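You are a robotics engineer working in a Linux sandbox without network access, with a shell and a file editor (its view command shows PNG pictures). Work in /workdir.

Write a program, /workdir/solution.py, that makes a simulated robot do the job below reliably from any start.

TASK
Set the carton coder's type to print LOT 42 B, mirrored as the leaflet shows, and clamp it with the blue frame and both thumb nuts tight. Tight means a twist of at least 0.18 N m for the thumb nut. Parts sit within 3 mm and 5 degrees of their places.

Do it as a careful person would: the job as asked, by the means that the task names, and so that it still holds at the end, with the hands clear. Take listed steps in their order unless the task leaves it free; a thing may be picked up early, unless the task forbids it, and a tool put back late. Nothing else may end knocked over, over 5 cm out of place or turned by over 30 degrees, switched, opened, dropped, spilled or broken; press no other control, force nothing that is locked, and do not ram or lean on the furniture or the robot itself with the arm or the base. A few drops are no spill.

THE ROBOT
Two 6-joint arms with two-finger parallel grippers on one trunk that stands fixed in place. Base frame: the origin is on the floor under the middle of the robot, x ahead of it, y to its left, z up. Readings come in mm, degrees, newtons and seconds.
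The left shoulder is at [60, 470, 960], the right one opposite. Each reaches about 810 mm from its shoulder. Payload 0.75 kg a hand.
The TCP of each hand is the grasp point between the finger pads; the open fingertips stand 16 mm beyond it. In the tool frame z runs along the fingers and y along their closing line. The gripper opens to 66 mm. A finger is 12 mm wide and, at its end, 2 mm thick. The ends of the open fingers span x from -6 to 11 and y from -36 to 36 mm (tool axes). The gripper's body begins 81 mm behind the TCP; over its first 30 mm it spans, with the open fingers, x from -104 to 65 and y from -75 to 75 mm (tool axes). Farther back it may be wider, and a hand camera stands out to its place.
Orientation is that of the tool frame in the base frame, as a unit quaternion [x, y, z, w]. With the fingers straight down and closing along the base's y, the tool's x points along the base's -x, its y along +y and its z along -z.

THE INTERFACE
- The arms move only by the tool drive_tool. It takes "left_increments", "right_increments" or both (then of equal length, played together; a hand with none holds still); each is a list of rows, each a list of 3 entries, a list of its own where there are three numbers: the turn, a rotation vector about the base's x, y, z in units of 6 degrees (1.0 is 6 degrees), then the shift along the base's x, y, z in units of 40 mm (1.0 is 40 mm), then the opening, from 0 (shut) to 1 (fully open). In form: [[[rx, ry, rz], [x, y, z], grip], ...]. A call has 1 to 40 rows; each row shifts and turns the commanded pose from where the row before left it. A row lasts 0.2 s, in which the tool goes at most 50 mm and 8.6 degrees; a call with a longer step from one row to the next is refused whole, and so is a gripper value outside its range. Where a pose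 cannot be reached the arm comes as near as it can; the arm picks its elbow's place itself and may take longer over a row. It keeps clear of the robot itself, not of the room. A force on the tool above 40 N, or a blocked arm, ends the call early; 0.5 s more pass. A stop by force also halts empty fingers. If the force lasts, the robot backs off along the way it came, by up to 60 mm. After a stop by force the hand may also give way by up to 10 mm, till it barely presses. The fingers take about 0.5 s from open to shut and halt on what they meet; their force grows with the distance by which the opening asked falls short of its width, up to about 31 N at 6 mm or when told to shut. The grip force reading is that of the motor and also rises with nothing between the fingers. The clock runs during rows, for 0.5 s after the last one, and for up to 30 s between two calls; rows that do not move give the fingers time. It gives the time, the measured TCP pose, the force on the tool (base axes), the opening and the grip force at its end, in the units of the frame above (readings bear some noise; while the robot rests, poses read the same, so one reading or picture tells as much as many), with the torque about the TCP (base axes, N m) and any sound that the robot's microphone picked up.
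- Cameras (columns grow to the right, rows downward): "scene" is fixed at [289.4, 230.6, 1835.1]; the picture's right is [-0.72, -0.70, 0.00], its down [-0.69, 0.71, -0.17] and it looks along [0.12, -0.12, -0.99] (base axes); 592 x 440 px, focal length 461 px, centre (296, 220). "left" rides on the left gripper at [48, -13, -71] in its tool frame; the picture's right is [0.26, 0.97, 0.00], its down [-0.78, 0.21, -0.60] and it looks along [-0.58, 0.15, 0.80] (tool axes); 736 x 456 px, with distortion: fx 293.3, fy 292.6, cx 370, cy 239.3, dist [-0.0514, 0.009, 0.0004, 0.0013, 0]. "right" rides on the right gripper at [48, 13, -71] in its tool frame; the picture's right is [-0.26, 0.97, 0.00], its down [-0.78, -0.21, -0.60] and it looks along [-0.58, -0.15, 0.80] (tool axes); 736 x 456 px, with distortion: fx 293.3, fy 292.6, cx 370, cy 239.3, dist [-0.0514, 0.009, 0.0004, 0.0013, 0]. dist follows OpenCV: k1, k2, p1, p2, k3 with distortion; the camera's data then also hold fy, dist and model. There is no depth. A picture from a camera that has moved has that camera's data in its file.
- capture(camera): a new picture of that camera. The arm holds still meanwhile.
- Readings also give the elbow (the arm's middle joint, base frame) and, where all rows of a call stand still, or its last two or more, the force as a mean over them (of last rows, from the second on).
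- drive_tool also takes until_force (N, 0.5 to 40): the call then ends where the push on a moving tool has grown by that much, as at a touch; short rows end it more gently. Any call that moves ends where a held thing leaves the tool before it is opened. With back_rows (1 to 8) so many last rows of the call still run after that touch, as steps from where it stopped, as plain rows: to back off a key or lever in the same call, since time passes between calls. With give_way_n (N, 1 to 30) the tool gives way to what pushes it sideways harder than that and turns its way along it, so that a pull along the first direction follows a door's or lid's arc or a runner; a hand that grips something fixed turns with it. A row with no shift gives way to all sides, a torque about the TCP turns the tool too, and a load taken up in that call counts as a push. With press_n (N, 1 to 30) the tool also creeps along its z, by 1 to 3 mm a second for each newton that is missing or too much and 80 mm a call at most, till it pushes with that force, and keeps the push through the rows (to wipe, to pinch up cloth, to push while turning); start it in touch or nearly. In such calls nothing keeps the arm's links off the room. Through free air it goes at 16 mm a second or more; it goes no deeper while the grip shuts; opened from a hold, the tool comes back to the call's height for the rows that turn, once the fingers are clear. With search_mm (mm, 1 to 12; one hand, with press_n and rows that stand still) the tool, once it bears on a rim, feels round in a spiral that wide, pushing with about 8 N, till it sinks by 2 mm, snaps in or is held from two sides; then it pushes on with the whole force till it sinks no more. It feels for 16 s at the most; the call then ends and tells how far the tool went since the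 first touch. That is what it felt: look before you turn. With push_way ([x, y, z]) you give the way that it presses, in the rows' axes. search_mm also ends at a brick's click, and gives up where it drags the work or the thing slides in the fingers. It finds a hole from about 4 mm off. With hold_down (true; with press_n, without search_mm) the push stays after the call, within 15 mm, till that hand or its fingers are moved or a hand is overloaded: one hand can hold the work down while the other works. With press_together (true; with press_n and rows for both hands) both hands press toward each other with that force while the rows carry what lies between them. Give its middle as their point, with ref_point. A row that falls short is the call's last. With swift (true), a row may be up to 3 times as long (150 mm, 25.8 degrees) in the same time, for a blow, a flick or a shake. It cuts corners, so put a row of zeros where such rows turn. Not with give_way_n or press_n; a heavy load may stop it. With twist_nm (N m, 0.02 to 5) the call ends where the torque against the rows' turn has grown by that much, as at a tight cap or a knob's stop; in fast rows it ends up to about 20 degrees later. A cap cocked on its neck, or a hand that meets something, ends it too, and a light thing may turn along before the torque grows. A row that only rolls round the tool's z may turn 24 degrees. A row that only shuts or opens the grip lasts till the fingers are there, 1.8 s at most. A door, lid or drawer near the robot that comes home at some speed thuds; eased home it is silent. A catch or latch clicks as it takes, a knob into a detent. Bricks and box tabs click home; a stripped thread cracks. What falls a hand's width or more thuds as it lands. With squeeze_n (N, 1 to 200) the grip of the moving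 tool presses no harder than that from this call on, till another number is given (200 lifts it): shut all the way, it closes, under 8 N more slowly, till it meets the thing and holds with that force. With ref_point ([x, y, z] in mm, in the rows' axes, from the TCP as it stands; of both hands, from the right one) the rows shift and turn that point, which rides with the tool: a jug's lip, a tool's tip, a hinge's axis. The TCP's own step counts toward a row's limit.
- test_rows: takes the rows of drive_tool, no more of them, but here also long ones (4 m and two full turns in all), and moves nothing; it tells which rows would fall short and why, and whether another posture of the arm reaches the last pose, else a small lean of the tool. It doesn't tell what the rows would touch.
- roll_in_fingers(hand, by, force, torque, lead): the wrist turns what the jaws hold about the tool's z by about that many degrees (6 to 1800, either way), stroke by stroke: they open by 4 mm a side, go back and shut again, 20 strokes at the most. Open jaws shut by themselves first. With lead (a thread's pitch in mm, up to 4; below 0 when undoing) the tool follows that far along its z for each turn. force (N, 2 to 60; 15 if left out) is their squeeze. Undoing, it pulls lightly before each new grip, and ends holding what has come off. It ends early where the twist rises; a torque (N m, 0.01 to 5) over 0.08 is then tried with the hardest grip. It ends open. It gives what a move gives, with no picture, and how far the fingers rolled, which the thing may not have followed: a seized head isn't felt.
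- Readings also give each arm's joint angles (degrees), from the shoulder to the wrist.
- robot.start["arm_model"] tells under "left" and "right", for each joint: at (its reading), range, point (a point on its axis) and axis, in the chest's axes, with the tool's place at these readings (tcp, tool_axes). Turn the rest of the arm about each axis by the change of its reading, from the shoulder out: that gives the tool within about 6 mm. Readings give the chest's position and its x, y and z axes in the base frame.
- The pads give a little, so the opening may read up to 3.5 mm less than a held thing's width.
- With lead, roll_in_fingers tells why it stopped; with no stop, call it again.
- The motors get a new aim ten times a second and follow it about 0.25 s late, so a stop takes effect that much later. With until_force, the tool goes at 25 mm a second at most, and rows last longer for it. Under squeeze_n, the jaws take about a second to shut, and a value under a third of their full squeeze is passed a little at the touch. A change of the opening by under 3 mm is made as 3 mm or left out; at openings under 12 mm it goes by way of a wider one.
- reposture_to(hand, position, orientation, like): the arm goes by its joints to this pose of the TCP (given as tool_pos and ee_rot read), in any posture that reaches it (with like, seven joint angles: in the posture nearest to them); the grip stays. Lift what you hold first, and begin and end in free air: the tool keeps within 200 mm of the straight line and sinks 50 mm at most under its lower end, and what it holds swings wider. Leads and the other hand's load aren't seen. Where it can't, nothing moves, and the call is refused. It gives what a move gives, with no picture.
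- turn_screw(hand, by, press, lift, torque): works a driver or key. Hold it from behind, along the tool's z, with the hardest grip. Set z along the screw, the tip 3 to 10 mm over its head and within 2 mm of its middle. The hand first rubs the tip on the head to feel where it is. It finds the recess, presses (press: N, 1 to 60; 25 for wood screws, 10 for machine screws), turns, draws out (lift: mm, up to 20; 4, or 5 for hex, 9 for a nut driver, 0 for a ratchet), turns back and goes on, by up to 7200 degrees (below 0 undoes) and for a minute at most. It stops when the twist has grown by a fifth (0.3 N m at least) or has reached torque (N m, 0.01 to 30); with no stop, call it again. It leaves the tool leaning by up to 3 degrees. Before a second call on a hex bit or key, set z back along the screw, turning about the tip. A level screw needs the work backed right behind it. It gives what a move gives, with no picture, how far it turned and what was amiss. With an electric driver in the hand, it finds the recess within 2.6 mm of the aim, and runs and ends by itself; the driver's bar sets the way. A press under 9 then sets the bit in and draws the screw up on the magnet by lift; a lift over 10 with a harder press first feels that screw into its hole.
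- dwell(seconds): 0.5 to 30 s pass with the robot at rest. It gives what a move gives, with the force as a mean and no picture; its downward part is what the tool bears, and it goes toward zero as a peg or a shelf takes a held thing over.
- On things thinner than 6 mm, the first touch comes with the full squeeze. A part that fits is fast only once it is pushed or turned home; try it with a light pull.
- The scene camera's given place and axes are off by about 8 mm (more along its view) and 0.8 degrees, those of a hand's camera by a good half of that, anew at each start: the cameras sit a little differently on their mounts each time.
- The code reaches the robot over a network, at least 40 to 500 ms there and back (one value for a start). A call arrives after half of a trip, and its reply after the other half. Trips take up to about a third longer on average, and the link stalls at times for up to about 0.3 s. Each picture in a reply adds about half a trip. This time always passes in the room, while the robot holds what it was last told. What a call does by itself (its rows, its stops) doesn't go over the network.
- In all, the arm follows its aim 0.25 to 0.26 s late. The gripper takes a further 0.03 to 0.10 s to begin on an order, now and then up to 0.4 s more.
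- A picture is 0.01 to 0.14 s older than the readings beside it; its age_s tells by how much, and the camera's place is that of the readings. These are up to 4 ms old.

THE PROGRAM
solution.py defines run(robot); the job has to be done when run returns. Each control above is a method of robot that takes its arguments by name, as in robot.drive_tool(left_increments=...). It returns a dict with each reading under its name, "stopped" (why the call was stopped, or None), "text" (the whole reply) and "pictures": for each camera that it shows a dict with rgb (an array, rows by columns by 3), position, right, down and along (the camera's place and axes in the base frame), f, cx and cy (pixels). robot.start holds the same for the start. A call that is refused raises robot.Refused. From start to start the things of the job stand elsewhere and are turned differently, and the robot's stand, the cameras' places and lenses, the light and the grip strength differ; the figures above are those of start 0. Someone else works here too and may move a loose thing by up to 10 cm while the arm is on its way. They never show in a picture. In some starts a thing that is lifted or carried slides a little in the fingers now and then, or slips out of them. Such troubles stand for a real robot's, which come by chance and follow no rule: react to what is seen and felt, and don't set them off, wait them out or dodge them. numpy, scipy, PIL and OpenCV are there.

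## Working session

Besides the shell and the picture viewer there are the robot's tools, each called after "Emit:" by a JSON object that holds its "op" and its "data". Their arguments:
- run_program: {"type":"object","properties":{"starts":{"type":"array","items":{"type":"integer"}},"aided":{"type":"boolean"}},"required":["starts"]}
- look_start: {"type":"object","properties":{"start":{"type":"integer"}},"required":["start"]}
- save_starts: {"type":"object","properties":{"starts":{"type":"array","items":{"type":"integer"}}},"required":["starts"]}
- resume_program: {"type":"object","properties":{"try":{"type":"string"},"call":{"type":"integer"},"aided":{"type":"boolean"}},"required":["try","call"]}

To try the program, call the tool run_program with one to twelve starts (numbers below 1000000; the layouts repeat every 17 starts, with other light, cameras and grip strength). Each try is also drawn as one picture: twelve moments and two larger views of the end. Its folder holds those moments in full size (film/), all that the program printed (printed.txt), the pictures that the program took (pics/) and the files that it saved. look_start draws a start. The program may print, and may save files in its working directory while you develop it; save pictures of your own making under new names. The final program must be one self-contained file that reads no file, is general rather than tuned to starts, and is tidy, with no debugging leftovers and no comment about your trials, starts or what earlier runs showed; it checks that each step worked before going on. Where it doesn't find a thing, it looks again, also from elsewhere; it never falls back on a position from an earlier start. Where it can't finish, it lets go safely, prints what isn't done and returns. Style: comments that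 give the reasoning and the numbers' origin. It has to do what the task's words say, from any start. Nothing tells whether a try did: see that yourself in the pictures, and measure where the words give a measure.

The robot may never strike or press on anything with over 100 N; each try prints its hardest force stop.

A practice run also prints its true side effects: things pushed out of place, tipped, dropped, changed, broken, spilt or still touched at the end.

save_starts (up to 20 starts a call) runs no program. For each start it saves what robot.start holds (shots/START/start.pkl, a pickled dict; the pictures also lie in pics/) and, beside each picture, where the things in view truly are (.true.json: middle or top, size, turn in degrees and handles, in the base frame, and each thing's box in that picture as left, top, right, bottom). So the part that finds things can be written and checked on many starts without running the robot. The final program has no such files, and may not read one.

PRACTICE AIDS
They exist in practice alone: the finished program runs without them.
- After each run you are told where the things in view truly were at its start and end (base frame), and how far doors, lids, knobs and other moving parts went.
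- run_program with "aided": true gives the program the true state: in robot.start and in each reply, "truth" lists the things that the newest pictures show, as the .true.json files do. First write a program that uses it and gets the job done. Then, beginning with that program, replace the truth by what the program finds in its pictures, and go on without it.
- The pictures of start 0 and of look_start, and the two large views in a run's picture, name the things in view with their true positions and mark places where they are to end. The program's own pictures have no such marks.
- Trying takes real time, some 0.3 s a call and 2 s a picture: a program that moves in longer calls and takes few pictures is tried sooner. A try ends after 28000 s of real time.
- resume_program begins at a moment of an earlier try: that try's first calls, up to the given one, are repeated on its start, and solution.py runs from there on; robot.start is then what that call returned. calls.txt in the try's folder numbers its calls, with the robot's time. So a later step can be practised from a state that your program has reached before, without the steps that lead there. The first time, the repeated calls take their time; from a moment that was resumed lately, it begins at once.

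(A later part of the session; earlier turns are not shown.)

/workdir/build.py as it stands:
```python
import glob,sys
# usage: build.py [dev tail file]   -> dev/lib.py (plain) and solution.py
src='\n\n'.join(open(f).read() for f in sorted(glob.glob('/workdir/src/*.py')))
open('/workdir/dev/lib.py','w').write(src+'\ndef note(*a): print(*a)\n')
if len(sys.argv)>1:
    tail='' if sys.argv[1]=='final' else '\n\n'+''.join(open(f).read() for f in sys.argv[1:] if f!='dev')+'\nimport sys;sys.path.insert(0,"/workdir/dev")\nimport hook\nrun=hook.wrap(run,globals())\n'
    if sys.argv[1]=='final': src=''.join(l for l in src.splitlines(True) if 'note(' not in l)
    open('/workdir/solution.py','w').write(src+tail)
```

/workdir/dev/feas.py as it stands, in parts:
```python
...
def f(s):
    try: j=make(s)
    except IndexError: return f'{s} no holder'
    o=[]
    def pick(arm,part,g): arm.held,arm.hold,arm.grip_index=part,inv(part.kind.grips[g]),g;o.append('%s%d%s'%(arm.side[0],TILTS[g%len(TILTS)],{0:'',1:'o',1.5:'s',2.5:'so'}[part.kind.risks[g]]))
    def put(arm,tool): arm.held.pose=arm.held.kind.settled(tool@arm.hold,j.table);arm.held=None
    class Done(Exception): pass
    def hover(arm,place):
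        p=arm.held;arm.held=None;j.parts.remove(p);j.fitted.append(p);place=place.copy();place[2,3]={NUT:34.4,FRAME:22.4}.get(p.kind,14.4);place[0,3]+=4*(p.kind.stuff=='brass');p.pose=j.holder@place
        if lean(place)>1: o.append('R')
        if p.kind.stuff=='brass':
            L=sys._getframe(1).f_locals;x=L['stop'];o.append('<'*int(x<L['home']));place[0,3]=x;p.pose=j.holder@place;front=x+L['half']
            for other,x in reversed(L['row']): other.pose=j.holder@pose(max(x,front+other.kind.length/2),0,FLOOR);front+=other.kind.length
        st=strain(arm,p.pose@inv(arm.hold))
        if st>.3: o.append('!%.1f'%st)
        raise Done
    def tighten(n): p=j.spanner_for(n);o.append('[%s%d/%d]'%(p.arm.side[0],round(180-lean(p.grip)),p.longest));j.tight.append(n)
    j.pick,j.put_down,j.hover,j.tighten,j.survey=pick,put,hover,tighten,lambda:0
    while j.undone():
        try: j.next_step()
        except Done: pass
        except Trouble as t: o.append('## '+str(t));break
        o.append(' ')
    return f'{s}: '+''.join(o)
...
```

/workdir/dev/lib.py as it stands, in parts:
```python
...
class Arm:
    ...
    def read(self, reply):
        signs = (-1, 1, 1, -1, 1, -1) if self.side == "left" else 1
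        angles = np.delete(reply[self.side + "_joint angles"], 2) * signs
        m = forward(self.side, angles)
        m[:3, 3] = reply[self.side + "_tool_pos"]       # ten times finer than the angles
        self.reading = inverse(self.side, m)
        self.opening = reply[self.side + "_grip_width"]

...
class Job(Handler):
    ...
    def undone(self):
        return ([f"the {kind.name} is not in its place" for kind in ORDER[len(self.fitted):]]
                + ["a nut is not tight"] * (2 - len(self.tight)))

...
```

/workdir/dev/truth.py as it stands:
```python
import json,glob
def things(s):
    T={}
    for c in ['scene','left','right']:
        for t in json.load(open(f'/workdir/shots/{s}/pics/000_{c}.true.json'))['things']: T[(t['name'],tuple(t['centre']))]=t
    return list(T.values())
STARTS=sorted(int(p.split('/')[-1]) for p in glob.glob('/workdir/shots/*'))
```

```bash
cd /workdir && cat src/a_geo.py src/c_parts.py
```

```text
"""Set the carton coder's type to LOT 42 B and clamp it with the frame and both thumb nuts.

The arms are soft and their readings are some degrees off, so everything is placed by the
hand cameras: each arm is first calibrated against the type holder, each part is measured
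where it lies and again in the fingers, and the last millimetre is left to the arm's give.

Units are mm, degrees, N and N m.  A pose is a 4 x 4 matrix.  Part sizes were measured on
the parts with the calibrated hand cameras; arm and gripper sizes are from the robot's data.
"""
from collections import namedtuple

import cv2
import numpy as np
from numpy.linalg import inv, norm
from scipy.optimize import least_squares
from scipy.spatial.transform import Rotation


class Trouble(Exception):
    """A step did not work; the message says what was seen or felt."""


class Resisted(Trouble):
    """A turn ended at the twist that it was limited to."""


# ---------------------------------------------------------------- geometry

def pose(x=0.0, y=0.0, z=0.0, rx=0.0, ry=0.0, rz=0.0):
    """The pose with this position and this rotation vector."""
    m = np.eye(4)
    m[:3, :3] = cv2.Rodrigues(np.radians([float(rx), float(ry), float(rz)]))[0]
    m[:3, 3] = x, y, z
    return m


def six(m):
    """Position and rotation vector of a pose: the inverse of pose()."""
    return np.r_[m[:3, 3], np.degrees(Rotation.from_matrix(m[:3, :3]).as_rotvec())]


def apply(m, points):
    return np.asarray(points, float) @ m[:3, :3].T + m[:3, 3]


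def shifted(m, by):
    """The pose (or stack of poses) moved along the base axes."""
    m = np.array(m)
    m[..., :3, 3] += by
    return m


def raised(m, by):
    return shifted(m, (0, 0, by))


def lean(m):
    """Angle between the pose's z axis and the vertical."""
    return np.degrees(np.arccos(np.clip(m[..., 2, 2], -1, 1)))


def heading(v):
    return np.degrees(np.arctan2(v[..., 1], v[..., 0]))


def unit(v):
    return v / (norm(v, axis=-1, keepdims=True) + 1e-12)


def turn_onto(a, b):
    """The shortest rotation that takes direction a to direction b."""
    a, b = unit(np.asarray(a, float)), unit(np.asarray(b, float))
    axis = np.cross(a, b)
    return pose(0, 0, 0, *unit(axis) * np.degrees(np.arctan2(norm(axis), a @ b)))


def box(x0, x1, y0, y1, z0, z1):
    return np.array([(x, y, z) for x in (x0, x1) for y in (y0, y1) for z in (z0, z1)], float)


def circle(radius, z, x=0.0, count=24):
    a = np.arange(count) * 2 * np.pi / count
    return np.c_[x + radius * np.cos(a), radius * np.sin(a), np.full(count, float(z))]


def rectangle(half_x, half_y, z):
    return np.array([(-half_x, -half_y, z), (half_x, -half_y, z),
                     (half_x, half_y, z), (-half_x, half_y, z)], float)


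# ---------------------------------------------------------------- arm kinematics
# Joints: azimuth, shoulder, elbow, forearm roll, wrist pitch, tool spin.  The lengths and
# the crank in the upper arm follow from the joint axes in robot.start["arm_model"].

SHOULDER = {"left": np.array([60.0, 470.0, 960.0]), "right": np.array([60.0, -470.0, 960.0])}
UPPER_ARM, CRANK, FOREARM, HAND = 305.85, 11.25, 300.0, 199.8


def about(axis, angles):
    """Rotation matrices about the y (1) or z (2) axis, for any array of angles."""
    a = np.radians(angles)
    i, j = (axis + 1) % 3, (axis + 2) % 3
    r = np.zeros(np.shape(a) + (3, 3))
    r[..., axis, axis] = 1
    r[..., i, i] = r[..., j, j] = np.cos(a)
    r[..., j, i] = np.sin(a)
    r[..., i, j] = -np.sin(a)
    return r


def forward(side, q):
    """Tool pose(s) for joint angles."""
    q = np.moveaxis(np.asarray(q, float), -1, 0)
    base = about(2, q[0])
    forearm = base @ about(1, q[1] + q[2])
    tool = forearm @ about(2, q[3]) @ about(1, q[4]) @ about(2, q[5])
    m = np.zeros(tool.shape[:-2] + (4, 4))
    m[..., :3, :3], m[..., 3, 3] = tool, 1
    m[..., :3, 3] = (SHOULDER[side] + UPPER_ARM * (base @ about(1, q[1] + CRANK))[..., 2]
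                     + FOREARM * forearm[..., 2] + HAND * tool[..., 2])
    return m


def inverse(side, m):
    """Joint angles (elbow up) for tool pose(s); out of reach, the elbow comes out straight."""
    w = m[..., :3, 3] - HAND * m[..., :3, 2] - SHOULDER[side]
    cosine = ((w * w).sum(-1) - UPPER_ARM ** 2 - FOREARM ** 2) / (2 * UPPER_ARM * FOREARM)
    bend = np.arccos(np.clip(cosine, -1, 1))
    upper = (np.arctan2(norm(w[..., :2], axis=-1), w[..., 2])
             - np.arctan2(FOREARM * np.sin(bend), UPPER_ARM + FOREARM * np.cos(bend)))
    q1, q2, q3 = heading(w), np.degrees(upper) - CRANK, np.degrees(bend) + CRANK
    r = np.swapaxes(about(2, q1) @ about(1, q2 + q3), -1, -2) @ m[..., :3, :3]
    spin = np.degrees(np.arctan2(r[..., 2, 1], -r[..., 2, 0]))
    return np.stack([q1, q2, q3, heading(r[..., 2]), lean(r), spin], -1)
# ---------------------------------------------------------------- the holder and the parts
# Holder frame: origin on the table under the pocket's middle, x toward the handle, z up.

RIM, FLOOR, POCKET_END = 22.2, 14.4, 43.1        # top of the holder; its pocket
STUD_X, STUD_TOP = 70.3, 40.0
FRAME_THICKNESS = 6.0
THREAD_START, THREAD_END = 34.4, 28.4            # a nut's foot before and after its six turns
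FOOT, SHOULDER_Z, FACE_Z = 8.0, 25.0, 26.7       # a block's flange, body and raised type
BEVEL = 0.8                                      # round the top of its body


def holder_edges(eye):
    """In red light the blue nest is dark, and the table and the aluminium on it are bright."""
    return [reverse(with_walls(loop(rectangle(101.85, 39.95, 4), "red", 5), eye, 4)),
            loop(rectangle(83, 21.07, RIM), "red", 4)]


def pocket_edges(eye):
    """The holder's edges and, for close views that miss its ends, the pocket's dark bevel."""
    return holder_edges(eye) + [reverse(loop(rectangle(44.1, 13.4, RIM), "red", 3))]


def ring(x, half_x, half_y):
    return circle(1, 0, count=14)[:, :2] * (half_x, half_y) + (x, 0)


# Each block's length and the outline of its type, mirrored as it is seen from above:
# anticlockwise, holes clockwise.  In these axes a block stands as the leaflet shows it.
TYPE = {
    "LOT": (36.4, [[(-16.5, 7), (-16.5, 4.7), (-12.8, 4.7), (-12.8, -7), (-10.4, -7),
                    (-10.4, 4.7), (-6.7, 4.7), (-6.7, 7)],
                   ring(0.35, 6.1, 7.3), ring(0.35, 3.55, 5.1)[::-1],
                   [(7.6, -7), (16.3, -7), (16.3, 7), (14, 7), (14, -4.8), (7.6, -4.8)]]),
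    "4": (16.0, [[(-3.9, 7.1), (-3.9, -2.1), (-6.2, -2.1), (-6.2, -4.2), (-3.9, -4.2),
                  (-3.9, -7.1), (-1.1, -7.1), (-1.1, -4.2), (6.2, -4.2), (6.2, -2), (-0.4, 7.1)],
                 [(-1.2, 4.6), (3.6, -2.1), (-1.1, -2.1)]]),
    "2": (14.6, [[(-5.8, -7.1), (5.8, -7.1), (5.8, -5.2), (3.5, -2.4), (-1.8, 1.5), (-2.5, 3.5),
                  (-1.2, 4.9), (1, 4.9), (2.3, 3.1), (5.5, 3.4), (4.3, 5.9), (1.5, 7.1), (-2, 7.1),
                  (-4.8, 5.8), (-5.7, 3.2), (-4.7, 0.3), (2.6, -4.9), (-5.8, -4.9)]]),
    "B": (17.6, [[(6.2, 7.1), (-1.5, 7.1), (-4, 6.3), (-5.3, 4.6), (-5.3, 2.4), (-3.5, 0.5),
                  (-5.5, -1), (-6.2, -3.2), (-5.3, -5.6), (-2.5, -7.1), (6.2, -7.1)],
                 [(3.4, 1.4), (-1, 1.4), (-2.3, 2.3), (-2.3, 3.9), (-1, 4.9), (3.4, 4.9)],
                 [(3.4, -4.9), (-1.5, -4.9), (-3.2, -3.7), (-3.2, -2.1), (-1.5, -0.9), (3.4, -0.9)]]),
    "7": (13.2, [[(5.1, 7), (-5.1, 7), (-5.1, 4.8), (-1.3, -1.5), (-0.2, -7.1), (3.1, -7.1),
                  (1.5, -1.3), (-2.4, 4.8), (5.1, 4.8)]]),
    "1": (12.0, [[(-3.4, -7), (3.4, -7), (3.4, -4.9), (0.9, -4.9), (0.9, 4.8), (3.3, 2.4), (3.4, 4.8),
                  (0.9, 7.1), (-1.2, 7.1), (-1.2, -4.9), (-3.4, -4.9)]]),
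    "A": (18.8, [[(-6.4, -7), (-3.6, -7), (-2.3, -3.4), (2.3, -3.4), (3.6, -7), (6.4, -7), (1.7, 7.2),
                  (-1.7, 7.2)], [(-1.8, -1), (0, 5.2), (1.8, -1)]]),
}
ROW = ("LOT", "4", "2", "B")         # the leaflet's order, from the handle end on

DOWN = pose(ry=180)
PAD = np.array([3.0, 0.0, 13.0])     # tool point midway across the pads, 3 mm from their tips

CELL = 0.7                           # about the size of a pixel on the bench in a close view
TILTS = np.arange(-150, 151, 7.5)


def grip_at(point, azimuth, tilt):
    """Tool pose that pinches at a point.  The jaws close level, across the azimuth.

    At a positive tilt the fingers point along the azimuth and the camera is on top.
    """
    return pose(*point, rz=azimuth + 180) @ DOWN @ pose(ry=tilt) @ pose(*-PAD)


class Kind:
    """What one sort of part looks like, how it can rest and where it can be gripped.

    Each sort names its colour channel (`stuff`), the radius that a close view has to take
    in (`size`) and how far its middle may lie from that of its patch of colour (`slack`).
    """

    def __init__(self, name, solids, rests, azimuths, retreats=(0, 5), shifts=(0,)):
        self.name, self.solids = name, solids
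        self.corners = np.vstack(solids)
        self.middle = (self.corners.min(0) + self.corners.max(0)) / 2
        self.rests = [self.set_down(rest) for rest in rests]
        # Shallow grips suit a narrow place and off-centre ones a far one, but both are less safe.
        self.grips, self.widths, self.risks = map(np.array, zip(*(
            (pose(shift) @ grip @ pose(z=-retreat), width, 1.5 * (retreat > 0) + abs(shift) / 25)
            for shift in shifts for retreat in retreats for azimuth in azimuths
            for grip, width in (self.grip(azimuth, tilt) for tilt in TILTS))))

    def set_down(self, m):
        """The pose moved so that the part rests on z = 0 with its middle over the origin."""
        return shifted(m, -np.r_[apply(m, self.middle)[:2], apply(m, self.corners)[:, 2].min()])

    def settled(self, m, table):
        """The rest that the part falls into when it is let go at pose m."""
        rest = max(self.rests, key=lambda r: r[2, :3] @ m[2, :3])
        level = self.set_down(m @ turn_onto(rest[2, :3], m[2, :3]))
        return shifted(level, (*apply(m, self.middle)[:2], table))

    def legible(self, poses):
        """Whether a picture of it at these poses tells which part it is, and which way round."""
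        return np.full(np.shape(poses)[:-2], True)

    def marks(self, eye):
        """Those of its edges that still show when it is in its place."""
        return self.edges(eye)

    def gaps(self, eye):
        """Sets of outlines within which the part does not show its own colour."""
        return []


class Block(Kind):
    stuff, size, slack = "brass", 18, 14

    def __init__(self, name):
        self.length, strokes = TYPE[name]
        half = self.length / 2
        self.strokes = [np.c_[np.array(s, float), np.full(len(s), FACE_Z)] for s in strokes]
        self.face = edges_between(np.vstack(self.strokes),
                                  np.vstack([np.roll(s, -1, 0) for s in self.strokes]), "yellow", 1.3)
        size = np.int32(np.array([9, half]) / CELL)
        self.stamp = cv2.GaussianBlur(cv2.fillPoly(         # the top as a picture: brass 1, ink 0
            np.ones(2 * size + 1, np.float32),
            [np.int32((s[:, :2] / CELL + size[::-1]) * 16) for s in self.strokes], 0, shift=4), (0, 0), 0.7)
        # On a flank, the 3 mm of flange prop the foot up by 10 degrees.
        rests = [pose(), pose(ry=90), pose(ry=-90), pose(rx=100), pose(rx=-100), pose(rx=180)]
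        body = np.r_[box(-half, half, -9, 9, FOOT, SHOULDER_Z - BEVEL),
                     rectangle(half - BEVEL, 9 - BEVEL, SHOULDER_Z)]
        super().__init__(name, [box(-half, half, -12, 12, 0, FOOT), body], rests, (0, 90, 180, 270))

    def grip(self, azimuth, tilt):
        """Leaning fingers reach past the middle, so that they overhang the next block less."""
        ahead = 3.5 * np.sin(np.radians(2 * np.clip(tilt, -90, 90)))
        point = apply(pose(rz=azimuth), (ahead, 0, 17.5 if abs(tilt) < 60 else 16))
        return grip_at(point, azimuth, tilt), self.length if azimuth % 180 else 18

    def legible(self, poses):
        return lean(poses) < 40

    def gaps(self, eye):
        return [self.strokes] if eye[2] > FACE_Z else []

    def edges(self, eye):
        found = outline(self.solids, eye, "yellow", 1.5)
        if unit(eye - (0, 0, FACE_Z))[2] > 0.3:
            found += self.marks(eye)
        return found

    def marks(self, eye):
        return [reverse(self.face)]


class Nut(Kind):
    stuff, size, slack = "dark", 18, 10
    width = 25.6

    def __init__(self):
        head = np.r_[circle(12.55, 14), circle(12.55, 24)]      # midway up the knurls
        stem = np.r_[circle(7, 0), circle(7, 14)]
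        # On its side it rests on the rims of head and stem, which slope by 22.5 degrees,
        # or on the knurls alone.
        super().__init__("nut", [head, stem], [pose(ry=a) for a in (0, 67.5, 90, 180)], range(0, 360, 15))

    def grip(self, azimuth, tilt):
        return grip_at((0, 0, 18), azimuth, tilt), self.width

    def settled(self, m, table):
        """It has no front, so its rests hold however it is turned about its own axis."""
        spin = pose(rz=heading(-m[2, :3]))
        return super().settled(m @ spin, table) @ inv(spin)

    def edges(self, eye):
        found = [edges._replace(rough=0.8) for edges in outline(self.solids, eye, "black", 1.5)]
        if 0.4 < unit(eye - (0, 0, 24))[2] < 0.95:       # from straight above, the bore isn't dark
            found.append(loop(circle(3.1, 24, count=12), "black", 1.5))
        return found


class Frame(Kind):
    stuff, size, slack = "paint", 60, 25

    def __init__(self):
        self.openings = [rectangle(44.5, 10, FRAME_THICKNESS)] + [
            circle(3.85, FRAME_THICKNESS, x) for x in (-STUD_X, STUD_X)]
        super().__init__("frame", [box(-80.3, 80.3, -18, 18, 0, FRAME_THICKNESS)], [pose()], (0, 180),
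                         retreats=(0, 1.2), shifts=(0, -25, 25))

    def grip(self, azimuth, tilt):
        """The fingertips' lower corner is level with the frame's underside."""
        t = np.radians(tilt)
        return grip_at((0, 0, 3 * np.cos(t) + 5 * abs(np.sin(t))), azimuth, tilt), 36

    def gaps(self, eye):
        return [self.openings]

    def edges(self, eye):
        """The walls are in shade, so where one shows only its foot gives a sure edge."""
        outer = loop(rectangle(80.3, 17.95, FRAME_THICKNESS), "blue", 3)
        rims = [outer] + [reverse(loop(opening, "blue", 3)) for opening in self.openings]
        foot = with_walls(only(outer, faces_eye(outer, eye)), eye, FRAME_THICKNESS)
        return ([only(rim, ~faces_eye(rim, eye)) for rim in rims]
                + [reverse(foot)._replace(channel="red")])


BLOCKS = {name: Block(name) for name in TYPE}
NUT, FRAME = Nut(), Frame()


def likeness(kind, m, picture, slack):
    """How well the part's colour covers its shape (-1 to 1), and the pixel where it does best.

    The shape is drawn at pose m and slid over the picture by up to `slack` mm.
    """
    middle = apply(m, kind.middle)
    scale = picture.focal[0] / norm(middle - picture.camera[:3, 3])
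    border, play = int(2 * scale) + 1, int(slack * scale)
    pixels = [picture.project(apply(m, solid)) for solid in kind.solids]
    origin = np.floor(np.vstack(pixels).min(0)) - border
    size = np.ceil(np.vstack(pixels).max(0) + border - origin).astype(int) + 1
    shape = np.zeros(size[::-1], np.uint8)
    for corners in pixels:
        cv2.fillConvexPoly(shape, cv2.convexHull(np.int32((corners - origin) * 16)), 1, shift=4)
    around = cv2.dilate(shape, np.ones((2 * border + 1,) * 2, np.uint8))
    for loops in kind.gaps(apply(inv(m), picture.camera[:3, 3])):
        cv2.fillPoly(shape, [np.int32((picture.project(apply(m, c)) - origin) * 16) for c in loops],
                     0, shift=4)
    window = np.c_[np.eye(2), play - origin], tuple(map(int, size + 2 * play))
    seen = ((2 * cv2.warpAffine(picture.channel(kind.stuff), *window) - 1)
            * cv2.warpAffine(picture.clear, *window))
    scores = cv2.matchTemplate(seen, (2 * np.float32(shape) - 1) * around, cv2.TM_CCORR)
    _, best, _, where = cv2.minMaxLoc(scores)
    return best / around.sum(), picture.project(middle) + where - play


def meeting_point(pictures, pixels, near):
    """The point closest to the pixels' rays; `near` settles what they leave open."""
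    a, b = 0.01 * np.eye(3), 0.01 * near
    for picture, pixel in zip(pictures, pixels):
        d = picture.rays(pixel)
        across = np.eye(3) - d.T @ d
        a, b = a + across, b + across @ picture.camera[:3, 3]
    return np.linalg.solve(a, b)


class Part:
    """A part as last seen; the score (up to 1) tells how well it matched the pictures."""

    def __init__(self, kind, m, score):
        self.kind, self.pose, self.score = kind, m, score
        self.turns = 0.0             # of a nut: how far it has been turned on its stud

    @property
    def middle(self):
        return apply(self.pose, self.kind.middle)

    def covers(self, point):
        reach = np.ptp(self.kind.corners, axis=0) / 2 + 2
        return (abs(apply(inv(self.pose), point) - self.kind.middle) < reach).all()


def guess_by_shape(kinds, spot, pictures):
    """Likely poses of a part at a spot on the table: each way of resting at its best headings."""
    guesses = []
    for kind in kinds:
        for rest in kind.rests:
            tries = []
            round_ = kind is NUT and abs(rest[2, 2]) > 0.9
            for yaw in [0] if round_ else range(0, 360, 4 if kind is FRAME else 12):
                m = pose(*spot, rz=yaw) @ rest
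                scores, pixels = zip(*(likeness(kind, m, picture, kind.slack) for picture in pictures))
                middle = apply(m, kind.middle)
                tries.append(Part(kind, shifted(m, meeting_point(pictures, pixels, middle) - middle),
                                  np.mean(scores)))
            guesses += best_of(tries, 2)
    return best_of(guesses, 8)


def guess_by_type(blocks, spot, pictures):
    """Likely poses of a block that stands or leans: match its type in the flattened pictures."""
    centre = spot + (0, 0, FACE_Z + 4)       # between a block on the table and one on the board
    cells = np.dstack([*np.meshgrid(*2 * [np.arange(-50, 51) * CELL]), np.zeros((101, 101))])
    tries = {block: [] for block in blocks}
    for rx, ry in [(0, 0), (13, 0), (-13, 0), (0, 13), (0, -13)]:
        plane = pose(*centre, rx, ry)
        flats = [sample(p.channel("yellow"), p.project(apply(plane, cells))) for p in pictures]
        for yaw in range(0, 360, 8):
            turned = [cv2.warpAffine(flat, cv2.getRotationMatrix2D((50, 50), yaw, 1), flat.shape) for flat in flats]
            for block in blocks:
                peaks = [cv2.minMaxLoc(cv2.matchTemplate(flat, block.stamp, cv2.TM_CCOEFF_NORMED)) for flat in turned]
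                tries[block].append((np.mean([peak[1] for peak in peaks]), plane @ pose(rz=yaw), peaks))
    guesses = []
    for block in blocks:
        for score, m, peaks in sorted(tries[block], key=lambda t: -t[0])[:2]:
            places = (np.array([peak[3] for peak in peaks]) + np.array(block.stamp.shape[::-1]) // 2 - 50) * CELL
            pixels = [p.project(apply(m, (*place, 0))) for p, place in zip(pictures, places)]
            face = shifted(m, meeting_point(pictures, pixels, centre) - centre)
            guesses.append(Part(block, face @ pose(z=-FACE_Z), score))
    return best_of(guesses, 6)


def best_of(parts, count):
    return sorted(parts, key=lambda part: -part.score)[:count]


def agreement(kind, m, picture):
    """How well a picture shows a part at about this pose, by its edges, marks and colour.

    The right part scores about 0.8, a wrong one below 0.6.
    """
    found = fit(kind.edges, m, [picture], (0.5, 0.5, 0.5, 0.1, 0.1, 0.1), (3, 2))
    marks = fit(kind.marks, found.pose, [picture], [0.01] * 6, (2,)) if lean(m) < 40 else found
    return (found.share + marks.share + likeness(kind, found.pose, picture, 1)[0]) / 3


def recognise(kinds, spot, pictures, known):
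    """Which of these kinds of part lies at a spot, and how; the known parts are not meant."""
    guesses = guess_by_shape(kinds, spot, pictures)
    if kinds[0].stuff == "brass":
        guesses += guess_by_type(kinds, spot, pictures)
    for part in guesses:
        for _ in range(2):      # twice, as a part that leans on something is 15 degrees off a rest
            part.pose = fit(part.kind.edges, part.pose, pictures, (3, 3, 3, 4, 4, 6), (4, 2)).pose
        part.score = np.mean([agreement(part.kind, part.pose, picture) for picture in pictures])
        part.score -= 0.1 * (lean(part.pose) > 150)          # it seldom stands on its head
        part.score -= any(other.covers(part.middle) for other in known)
    return best_of(guesses, 1)[0]
```

```bash
cd /workdir && cat src/b_vision.py && cat dev/hook.py && cat o v
```

```text
# ---------------------------------------------------------------- pictures and edge fitting

class Picture:
    """A picture with its lens, the camera's pose and a mask of what the fingers hide."""

    def __init__(self, data):
        self.rgb = np.asarray(data["rgb"])
        self.size = np.array(self.rgb.shape[1::-1])
        self.focal = np.array([data["f"], data.get("fy", data["f"])], float)
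        self.centre = np.array([data["cx"], data["cy"]], float)
        self.dist = np.array(data.get("dist", np.zeros(5)), float)
        u, _, v = np.linalg.svd(np.array([data["right"], data["down"], data["along"]]).T)
        self.camera = pose(*data["position"])
        self.camera[:3, :3] = u @ v
        self.clear = np.ones(self.rgb.shape[:2], np.uint8)
        cv2.rectangle(self.clear, (0, 0), tuple(map(int, self.size - 1)), 0, 6)
        self.channels = {}

    def channel(self, name):
        """One number a pixel, high where the picture has the named quality."""
        if name not in self.channels:
            r, g, b = cv2.split(cv2.GaussianBlur(self.rgb.astype(np.float32), (0, 0), 0.7))
            self.channels[name] = CHANNELS[name](r, g, b).astype(np.float32)
        return self.channels[name]

    def project(self, points):
        """Pixels of base-frame points; what is behind the camera lands far outside."""
        p = (np.asarray(points, float) - self.camera[:3, 3]) @ self.camera[:3, :3]
        depth = np.maximum(p[..., 2], 0.4 * norm(p[..., :2], axis=-1) + 1e-6)
        x, y = p[..., 0] / depth, p[..., 1] / depth
        k1, k2, p1, p2, k3 = self.dist
        r = x * x + y * y
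        gain = 1 + r * (k1 + r * (k2 + r * k3))
        return self.centre + self.focal * np.stack(
            [x * gain + 2 * p1 * x * y + p2 * (r + 2 * x * x),
             y * gain + 2 * p2 * x * y + p1 * (r + 2 * y * y)], -1)

    def rays(self, pixels):
        """Base-frame directions in which these pixels look."""
        lens = np.diag([*self.focal, 1])
        lens[:2, 2] = self.centre
        flat = cv2.undistortPoints(np.array(pixels, float).reshape(-1, 1, 2), lens, self.dist)
        return unit(np.c_[flat[:, 0], np.ones(len(flat))]) @ self.camera[:3, :3].T

    def on_level(self, pixels, z):
        """Where the pixels' rays meet the level plane at height z."""
        d = self.rays(pixels)
        return self.camera[:3, 3] + d * (z - self.camera[2, 3]) / np.minimum(d[:, 2:], -1e-3)

    def sees(self, points):
        return sample(self.clear, self.project(points), cv2.INTER_NEAREST) > 0

    def hide(self, points, margin=2):
        """Mask the convex solid with these corners."""
        hull = cv2.convexHull(self.project(points).round().astype(np.int32))
        cv2.fillConvexPoly(self.clear, hull, 0)
        cv2.polylines(self.clear, [hull], True, 0, 2 * margin)


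def dark_share(r, g, b):
    """1 for black plastic, 0 for the table, which is most of a picture's brighter half."""
    level = np.maximum(np.maximum(r, g), b)
    return np.clip((0.68 - level / np.percentile(level[::4, ::4], 80)) / 0.25, 0, 1)


# The first four are linear in the colours, so that blur does not move their edges.
# The others run from 0 to 1 and say what a pixel is made of, whatever the light.
CHANNELS = {
    "red": lambda r, g, b: r,
    "black": lambda r, g, b: -np.maximum(np.maximum(r, g), b),
    "yellow": lambda r, g, b: (r + g) / 2 - b,
    "blue": lambda r, g, b: b - r,
    "brass": lambda r, g, b: (np.clip(((g - b) / (g + 15) - 0.16) / 0.25, 0, 1)
                              * np.clip(((g - b) / (abs(r - b) + 1) - 0.53) / 0.1, 0, 1)),
    "paint": lambda r, g, b: np.clip(((b - r) / (b + 15) - 0.4) / 0.15, 0, 1),
    "dark": lambda r, g, b: dark_share(r, g, b) * np.clip((0.3 - abs(r - b) / (g + 40)) / 0.1, 0, 1),
    "bare": lambda r, g, b: (1 - dark_share(r, g, b)) * (abs(r - b) < 0.25 * g),
}


def sample(image, pixels, how=cv2.INTER_LINEAR):
    """The image's values at these pixels, 0 outside it."""
    pixels = np.asarray(pixels, np.float32)
    if not pixels.size:
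        return np.zeros(pixels.shape[:-1], image.dtype)
    grid = pixels.reshape(len(pixels) if pixels.ndim > 1 else 1, -1, 2)
    return cv2.remap(image, grid, None, how).reshape(pixels.shape[:-1] + image.shape[2:])


# Points on a part's edges with the edges' directions.  Seen from the camera, the named
# channel is higher to the left of an edge: inside an outline that runs anticlockwise.
# The real edge may stray from the model by `rough` mm.
Edges = namedtuple("Edges", "points ways channel rough", defaults=[0.4])
# A fitted pose, the share of its visible edge points that were found where it puts them,
# their number, and the information matrix of its six numbers (in the part's own axes).
Fit = namedtuple("Fit", "pose share count information")


def edges_between(starts, ends, channel, step):
    starts, ends = np.asarray(starts, float), np.asarray(ends, float)
    counts = np.maximum(1, norm(ends - starts, axis=1) // step).astype(int)
    which = np.repeat(np.arange(len(counts)), counts)
    part = (np.arange(len(which)) - (np.cumsum(counts) - counts)[which] + 0.5) / counts[which]
    span = (ends - starts)[which]
    return Edges(starts[which] + span * part[:, None], unit(span), channel)


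def loop(corners, channel, step):
    return edges_between(corners, np.roll(corners, -1, 0), channel, step)


def only(edges, keep):
    return edges._replace(points=edges.points[keep], ways=edges.ways[keep])


def reverse(edges):
    return edges._replace(ways=-edges.ways)


def faces_eye(edges, eye):
    """Whether the upright wall below each point of a level, anticlockwise rim is in view."""
    return np.cross(edges.ways, eye - edges.points)[:, 2] < 0


def with_walls(edges, eye, drop):
    """The outline of a low raised shape: its foot where a wall shows, else its rim."""
    return edges._replace(points=edges.points - np.outer(faces_eye(edges, eye), (0, 0, drop)))


def skyline(solid, eye):
    """The corners of a convex solid that make its outline, anticlockwise as the eye sees it."""
    local = (solid - eye) @ turn_onto((0, 0, 1), solid.mean(0) - eye + 1e-3)[:3, :3]
    flat = (local[:, :2] / np.maximum(local[:, 2:], 1)).astype(np.float32)
    return solid[cv2.convexHull(flat, clockwise=True, returnPoints=False)[:, 0]]


def in_line_with(corners, eye, points):
    """Whether the points are seen within the outline with these corners."""
    inward = unit(np.cross(np.roll(corners, -1, 0) - eye, corners - eye))
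    return ((points - eye) @ inward.T > -0.15).all(1)


def outline(solids, eye, channel, step):
    """The common outline of several convex solids."""
    lines = [skyline(solid, eye) for solid in solids]
    found = []
    for line in lines:
        edges = loop(line, channel, step)
        for other in lines:
            if other is not line:
                outside = edges.points + 0.5 * unit(np.cross(edges.ways, eye - edges.points))
                edges = only(edges, ~in_line_with(other, eye, outside))
        found.append(edges)
    return found


def moved(model, m):
    """The same model of edges in a frame in which the part has pose m."""
    return lambda eye: [edges._replace(points=apply(m, edges.points), ways=edges.ways @ m[:3, :3].T)
                        for edges in model(apply(inv(m), eye))]


def in_picture(picture, m, edges):
    """Pixels of a part's edge points and the normals there, toward the higher side."""
    pixels = picture.project(apply(m, edges.points))
    along = unit(picture.project(apply(m, edges.points + 0.1 * edges.ways)) - pixels)
    return pixels, along[:, ::-1] * (1, -1)


def find_edges(picture, m, edges, reach):
    """Look up to `reach` pixels to both sides of each visible edge point for the real edge.

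    Returns the points, the pixels found, the normals, and whether there was any contrast.
    """
    edges = only(edges, picture.sees(apply(m, edges.points)))
    pixels, normals = in_picture(picture, m, edges)
    steps = np.arange(-reach - 1, reach + 1.01, 0.5)
    line = pixels[:, None] + normals[:, None] * steps[:, None]
    aside = normals[:, None, ::-1] * (-1, 1)
    profile = sum(sample(picture.channel(edges.channel), line + k * aside) for k in (-1, 0, 1)) / 3
    slope = (profile[:, 2:] - profile[:, :-2]) * sample(picture.clear, line[:, 1:-1], cv2.INTER_NEAREST)
    steps = steps[1:-1]
    best = np.argmax((slope * np.exp(-0.5 * (steps / reach) ** 2))[:, 1:-1], 1) + 1
    before, peak, after = (slope[np.arange(len(best)), best + k] for k in (-1, 0, 1))
    fine = np.clip(0.5 * (before - after) / np.minimum(before - 2 * peak + after, -1e-6), -1, 1)
    found = pixels + normals * (steps[best] + 0.5 * fine)[:, None]
    return edges.points, found, normals, peak > 4        # grain makes slopes of 1 to 2


def fit(model, guess, pictures, spread, reaches, start=None):
    """Move a part until its edges lie on those in the pictures.

    `model(eye)` gives the part's edges as seen from a place in its own frame.  `spread` is
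    how far (3 mm and 3 degree values, own axes) the part is likely to be from the guess.
    The search begins at the guess unless another start is given.
    """
    m, prior = guess if start is None else start, np.diag(1 / np.square(np.asarray(spread, float)))
    for reach in reaches:
        marks = [(picture, edges.rough, *find_edges(picture, m, edges, reach)) for picture in pictures
                 for edges in model(apply(inv(m), picture.camera[:3, 3]))]
        for _ in range(4):
            rows = []
            for picture, rough, points, found, normals, seen in marks:
                pixels = picture.project(apply(m, points + 0.1 * np.eye(4, 3)[:, None]))
                pull = ((pixels[:3] - pixels[3]) * normals).sum(2).T / 0.1       # pixels a mm
                rows.append((((found - pixels[3]) * normals).sum(1), seen,
                             np.c_[pull, np.radians(np.cross(points, pull))],
                             np.maximum(1, rough * norm(pull, axis=1))))
            misses, contrast, slopes, allowed = map(np.concatenate, zip(*rows))
            weights = contrast / (1 + (misses / np.maximum(reach / 4, allowed / 2)) ** 2)   # strays count little
            information = slopes.T * weights @ slopes
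            m = m @ pose(*np.linalg.solve(
                information + prior, slopes.T * weights @ misses - prior @ six(inv(guess) @ m)))
    good = contrast & (abs(misses) < allowed)
    return Fit(m, good.sum() / max(len(good), 1), int(good.sum()), information)
"development only: logs every call, lets a log be replayed"
import pickle,time,numpy as np,sys
np.set_printoptions(suppress=True,precision=2,linewidth=200)
class Rec:
    def __init__(s,r):
        s.r=r;s.Refused=r.Refused;s.start=r.start;s.f=open('log.pkl','wb');s.n=0;s.t=0;s.truth={};s.put('start',{},r.start)
    def put(s,name,k,r):
        import cv2
        if isinstance(r,dict):
            r=dict(r);s.t=r.get('time',s.t);s.last=r
            for t in r.get('truth',[]): s.truth[t['name']+(str(t['centre']) if 'nut' in t['name'] else '')]=t
            r['pictures']={c:dict(p,rgb=cv2.imencode('.png',np.asarray(p['rgb']),[16,1])[1]) for c,p in r.get('pictures',{}).items()}
        pickle.dump((name,k,r),s.f);s.f.flush()
    def __getattr__(s,name):
        def call(**k):
            s.n+=1
            try: r=getattr(s.r,name)(**k)
            except s.r.Refused as e: s.put(name,k,str(e));raise
            s.put(name,k,r)
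            ex=[l for l in r['text'].split('\n') if not l.startswith(('left_','right_','chest','time','left joints','right joints','stops so'))]
            if name!='capture' and (ex or r['stopped']) and 'torque grew' not in r['text']: s.note('REPLY',name,r['stopped'],ex)
            return r
        return call
def wrap(run,G):
    def run2(robot):
        rec=robot if hasattr(type(robot),'replay') else Rec(robot);out=open('out.txt','w')
        def note(*a):
            if isinstance(a[0],str) and a[0]=='STATE': save(G,a[1],'state%d.pkl'%rec.n);a=a[:1]+a[2:]
            if isinstance(a[0],str) and a[0]=='PIC':
                import dbg,cv2,os
                if a[1]!='sight': pickle.dump((rec.n,a[1],{k:v for k,v in vars(a[2]).items() if k not in('arm','channels')},[(m.__self__.name,p) for m,p in a[5]],a[2].arm.tool,dict(rec.truth) if rec is not robot else 0),open('near.pkl','ab'))
                cv2.imwrite('v%04d%s.jpg'%(rec.n,a[1]),dbg.crop(a[2],a[3],a[4],400,a[5],'%d %s'%(rec.n,a[1]),.8));return
            if isinstance(a[0],str) and a[0]=='VIEWS':
                pickle.dump((rec.n,a[1],[{k:v for k,v in vars(p).items() if k not in('arm','channels')} for p in a[2]],*a[3:],dict(rec.truth) if rec is not robot else 0),open('views.pkl','ab'));return
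            if isinstance(a[0],str) and a[0]=='TRU':
                arm,goal,hold=a[1:4];inv=np.linalg.inv
                Y=[t for t in rec.last.get('truth',[]) if 'nut' in t['name'] and np.linalg.norm(t['centre']-goal[:3,3])<50]
                a=('TW',*a[4:],rec.last[arm.side+'_wrist_torque'][2],rec.last[arm.side+'_finger_force'],Y[0]['yaw'] if Y else 'nan',G['six'](inv(goal)@arm.tool@hold)[:3].round(1),arm.opening)
            print('[%d %.0fs]'%(rec.n,rec.t),*['%.2f'%x if isinstance(x,(float,np.floating)) else x for x in a],file=out,flush=True)
        G['note']=rec.note=note;G['REC']=rec
        try: return run(rec)
        except Exception:
            import traceback;e=sys.exc_info();note('CRASH',repr(e[1]),'\n',[(f.name,f.lineno) for f in traceback.extract_tb(e[2])][1:])
            if rec is robot: raise End('crash') from e[1]
    return run2
def load(d):
    import cv2
    f=open(d+'/log.pkl','rb')
    while 1:
        try: name,k,r=pickle.load(f)
        except EOFError: return
        if isinstance(r,dict):
            for p in r['pictures'].values(): p['rgb']=cv2.imdecode(p['rgb'],1)
        yield name,k,r
class End(BaseException): pass
class Replay:
    replay=True
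    class Refused(Exception): pass
    def __init__(s,d,stop=1e9): s.L=load(d);s.last=s.start=next(s.L)[2];s.n=0;s.t=0;s.stop=stop
    def __getattr__(s,name):
        def call(**k):
            e=next(s.L,None);s.n+=1
            if e is None or e[0]!=name or s.n>s.stop: raise End((s.n,name))
            if isinstance(e[2],str): raise s.Refused(e[2])
            s.t=e[2].get('time',s.t);s.last=e[2];return e[2]
        return call
def save(G,obj,f):
    names={id(v):k for k,v in G.items() if isinstance(v,type) and v.__module__ not in('builtins',) and k!='Rotation' or k in('NUT','FRAME','REC')}
    names.update({id(v):'B:'+k for k,v in G['BLOCKS'].items()})
    class P(pickle.Pickler):
        def persistent_id(s,o):
            if isinstance(o,G['Picture']): o.channels={}
            return names.get(id(o))
    P(open(f,'wb')).dump(obj)
def restore(G,run,n):
    import glob
    class U(pickle.Unpickler):
        def persistent_load(s,k): return G['BLOCKS'][k[2:]] if k.startswith('B:') else G.get(k)
    return U(open(sorted(glob.glob(f'/workdir/runs/*{run}'))[-1]+f'/state{n}.pkl','rb')).load()
#!/bin/bash
# o RUN [grep -v pattern] [tail]
d=$(ls -d /workdir/runs/*$1 | tail -1); echo "== $d"
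grep -Ev "\] (holder|${2:-zzzz})" $d/out.txt | sed -E 's/array\(//g; s/ +/ /g; s/\[ /[/g' | cut -c1-170 | tail -${3:-200}
#!/usr/bin/env python3
# v RUN|dry pattern cols [size]  -> tmp/a.png
import sys,glob,re,cv2,numpy as np
d='/workdir/tmp/dry' if sys.argv[1]=='dry' else sorted(glob.glob('/workdir/runs/*'+sys.argv[1]))[-1]
F=[f for f in sorted(glob.glob(d+'/v*.jpg')) if re.search(sys.argv[2],f.split('/')[-1])];c=int(sys.argv[3]);s=int(sys.argv[4]) if len(sys.argv)>4 else 400
I=[cv2.resize(cv2.imread(f),(s,s),interpolation=cv2.INTER_AREA) for f in F]
while len(I)%c:I.append(I[0]*0)
cv2.imwrite('/workdir/tmp/a.png',np.vstack([np.hstack(I[i:i+c]) for i in range(0,len(I),c)]));print(len(F))
```

```bash
cd /workdir && python3 - <<'E'
import sys;sys.path.insert(0,'dev')
s=open('dev/feas.py').read()
s=s.replace("    while j.undone():","    j.read_type=lambda *a:0\n    for a in j.arms: a.look=lambda:0\n    while j.undone():")
open('dev/feas.py','w').write(s)
E
python3 build.py && time OMP_NUM_THREADS=1 python3 dev/feas.py 0 1 2 3 4 5 6 7 8 9 10 11 12 13 14 15 16 25 27 40 61 78 112 131 146 148 160
```

```text
0: l22r30 r-7l37 l30 l-30 r37 l37 [r22/90] l-15 [l15/60] 
1: r30r-7 r15 l0r15 r37 r7 l0r30 [r0/180] l22 [r22/60] 
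2: l30< r22 l-22 r22 r15 l45 [r0/180] l7 [l15/120] 
3: l0r0 l22r0 l30r0 l-7r0 r0 r37 [r0/180] r7 [r15/90] 
4: l0r37r7 l0r15 r15 l0r22 r15 r0 [r0/180] r30 [r22/60] 
5: l22< l15 l15 l67l7 r37oR l30 [r22/60] l0 [l0/180] 
6: r7 l0r15 l67r15 l22 r-15 l37 [r0/180] l7 [l15/90] 
7: l37R< r37R l37 l37 r37 r37 [r15/90] l15 [l22/60] 
8: l22< l22 l-15 l15 r15 l37 [r0/180] l-7 [l8/120] 
9: l15r0 l30< r15 l30 r7 l37 [r0/180] l-15 [l15/90] 
10: r0l-45< l45 l37 l30 ## no grip brings the frame to its place
11: l7 l7 l0 l0 l30 l15 [l22/90] l0 [l0/180] 
12: l30< l30 l22 l22 r-7sl-45s l37 [r30/60] l-7 [l15/120] 
13: l45< l37< l37 r0l30 l37o r30 [r22/45] l15 [l22/90] 
14: l15 l7 l7 l0 r30 l22 [r15/90] l-7 [l0/180] 
15: l22R< l0r22 r-75r22 l22 r15 l37 [r0/180] l7 [l15/90] 
16: l22 l15 l0l15 l7 r37 l30 [r15/90] l0 [l0/180] 
25: l0r30 r0 l22r0 l-15r15 r0 r37 [r0/180] r-15 [r0/180] 
27: r0R!0.6 r-22r0R!0.6 r-52sr7R!0.5 r7R!0.6 r0R!0.6 r-15 [r15/90] r15 [r15/90] 
40: r-30l-22< l-22 l-75l-22 l-15 r30sl-22s l45 [r22/60] l15 [l8/120] 
61: r0l-45< l37< l37 l30 ## no grip brings the frame to its place
78 no holder
112: ## no grip brings the LOT to its place
131: l30< l30 l22 l22 r-7sl-45s l37 [r30/60] l-7 [l15/120] 
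146: r0l-45< l37< l37 l30 ## no grip brings the frame to its place
148: l30< l30 l22 l15 r-7sl-45s l37 [r30/60] l-7 [l15/120] 
160: l0r22 r0 r22 l15r0 r0 r0 [r0/180] r0 [r0/180] 
real	1m29.853s
user	2m40.852s
sys	0m8.341s
```

```bash
cd /workdir && cat dev/truth.py | head -30; python3 - <<'E'
import sys;sys.path.insert(0,'dev')
from truth import *
for s in (10,27,44,61,78,95,112,129,146):
    try: T=things(s)
    except Exception as e: print(s,e);continue
    print(s,[(t['name'][:9],[round(c) for c in t['centre']],round(t['yaw']),t['tilt']) for t in T if t['name'] in('type holder','type board') or 'frame' in t['name'] or 'LOT' in t['name']])
E
ls shots/10 shots/10/pics
```

```text
import json,glob
def things(s):
    T={}
    for c in ['scene','left','right']:
        for t in json.load(open(f'/workdir/shots/{s}/pics/000_{c}.true.json'))['things']: T[(t['name'],tuple(t['centre']))]=t
    return list(T.values())
STARTS=sorted(int(p.split('/')[-1]) for p in glob.glob('/workdir/shots/*'))
10 [('clamp fra', [579, -236, 763], -29, 0), ('type boar', [386, 30, 752], -58, 0), ('type hold', [591, -69, 770], -57, 0), ('frame res', [579, -236, 754], -29, 0)]
27 [('clamp fra', [515, -737, 774], -74, 0), ('type boar', [567, -411, 763], -103, 0), ('type hold', [642, -627, 780], -102, 0)]
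44 [('clamp fra', [325, -186, 768], -74, 0), ('frame res', [325, -186, 759], -74, 0), ('type boar', [376, 140, 757], -103, 0), ('type hold', [451, -75, 775], -102, 0)]
61 [('clamp fra', [579, -236, 765], -29, 0), ('type boar', [386, 30, 754], -58, 0), ('type hold', [591, -69, 772], -57, 0), ('frame res', [579, -236, 756], -29, 0)]
78 [('clamp fra', [649, -251, 772], -29, 0), ('type boar', [455, 16, 761], -58, 0)]
95 [('clamp fra', [384, -147, 755], -74, 0), ('type boar', [436, 179, 744], -103, 0), ('frame res', [384, -147, 746], -74, 0), ('type hold', [510, -37, 762], -102, 0)]
112 [('clamp fra', [649, -251, 771], -29, 0), ('type boar', [455, 16, 760], -58, 0), ('type hold', [660, -84, 778], -57, 0)]
129 [('clamp fra', [325, -186, 769], -74, 0), ('frame res', [325, -186, 760], -74, 0), ('type hold', [451, -75, 776], -102, 0), ('type boar', [376, 140, 758], -103, 0)]
146 [('clamp fra', [579, -236, 764], -29, 0), ('type boar', [386, 30, 753], -58, 0), ('frame res', [579, -236, 755], -29, 0), ('type hold', [591, -69, 771], -57, 0)]
shots/10:
pics
start.pkl

shots/10/pics:
000_left.json
000_left.png
000_left.true.json
000_right.json
000_right.png
000_right.true.json
000_scene.json
000_scene.png
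000_scene.true.json
```

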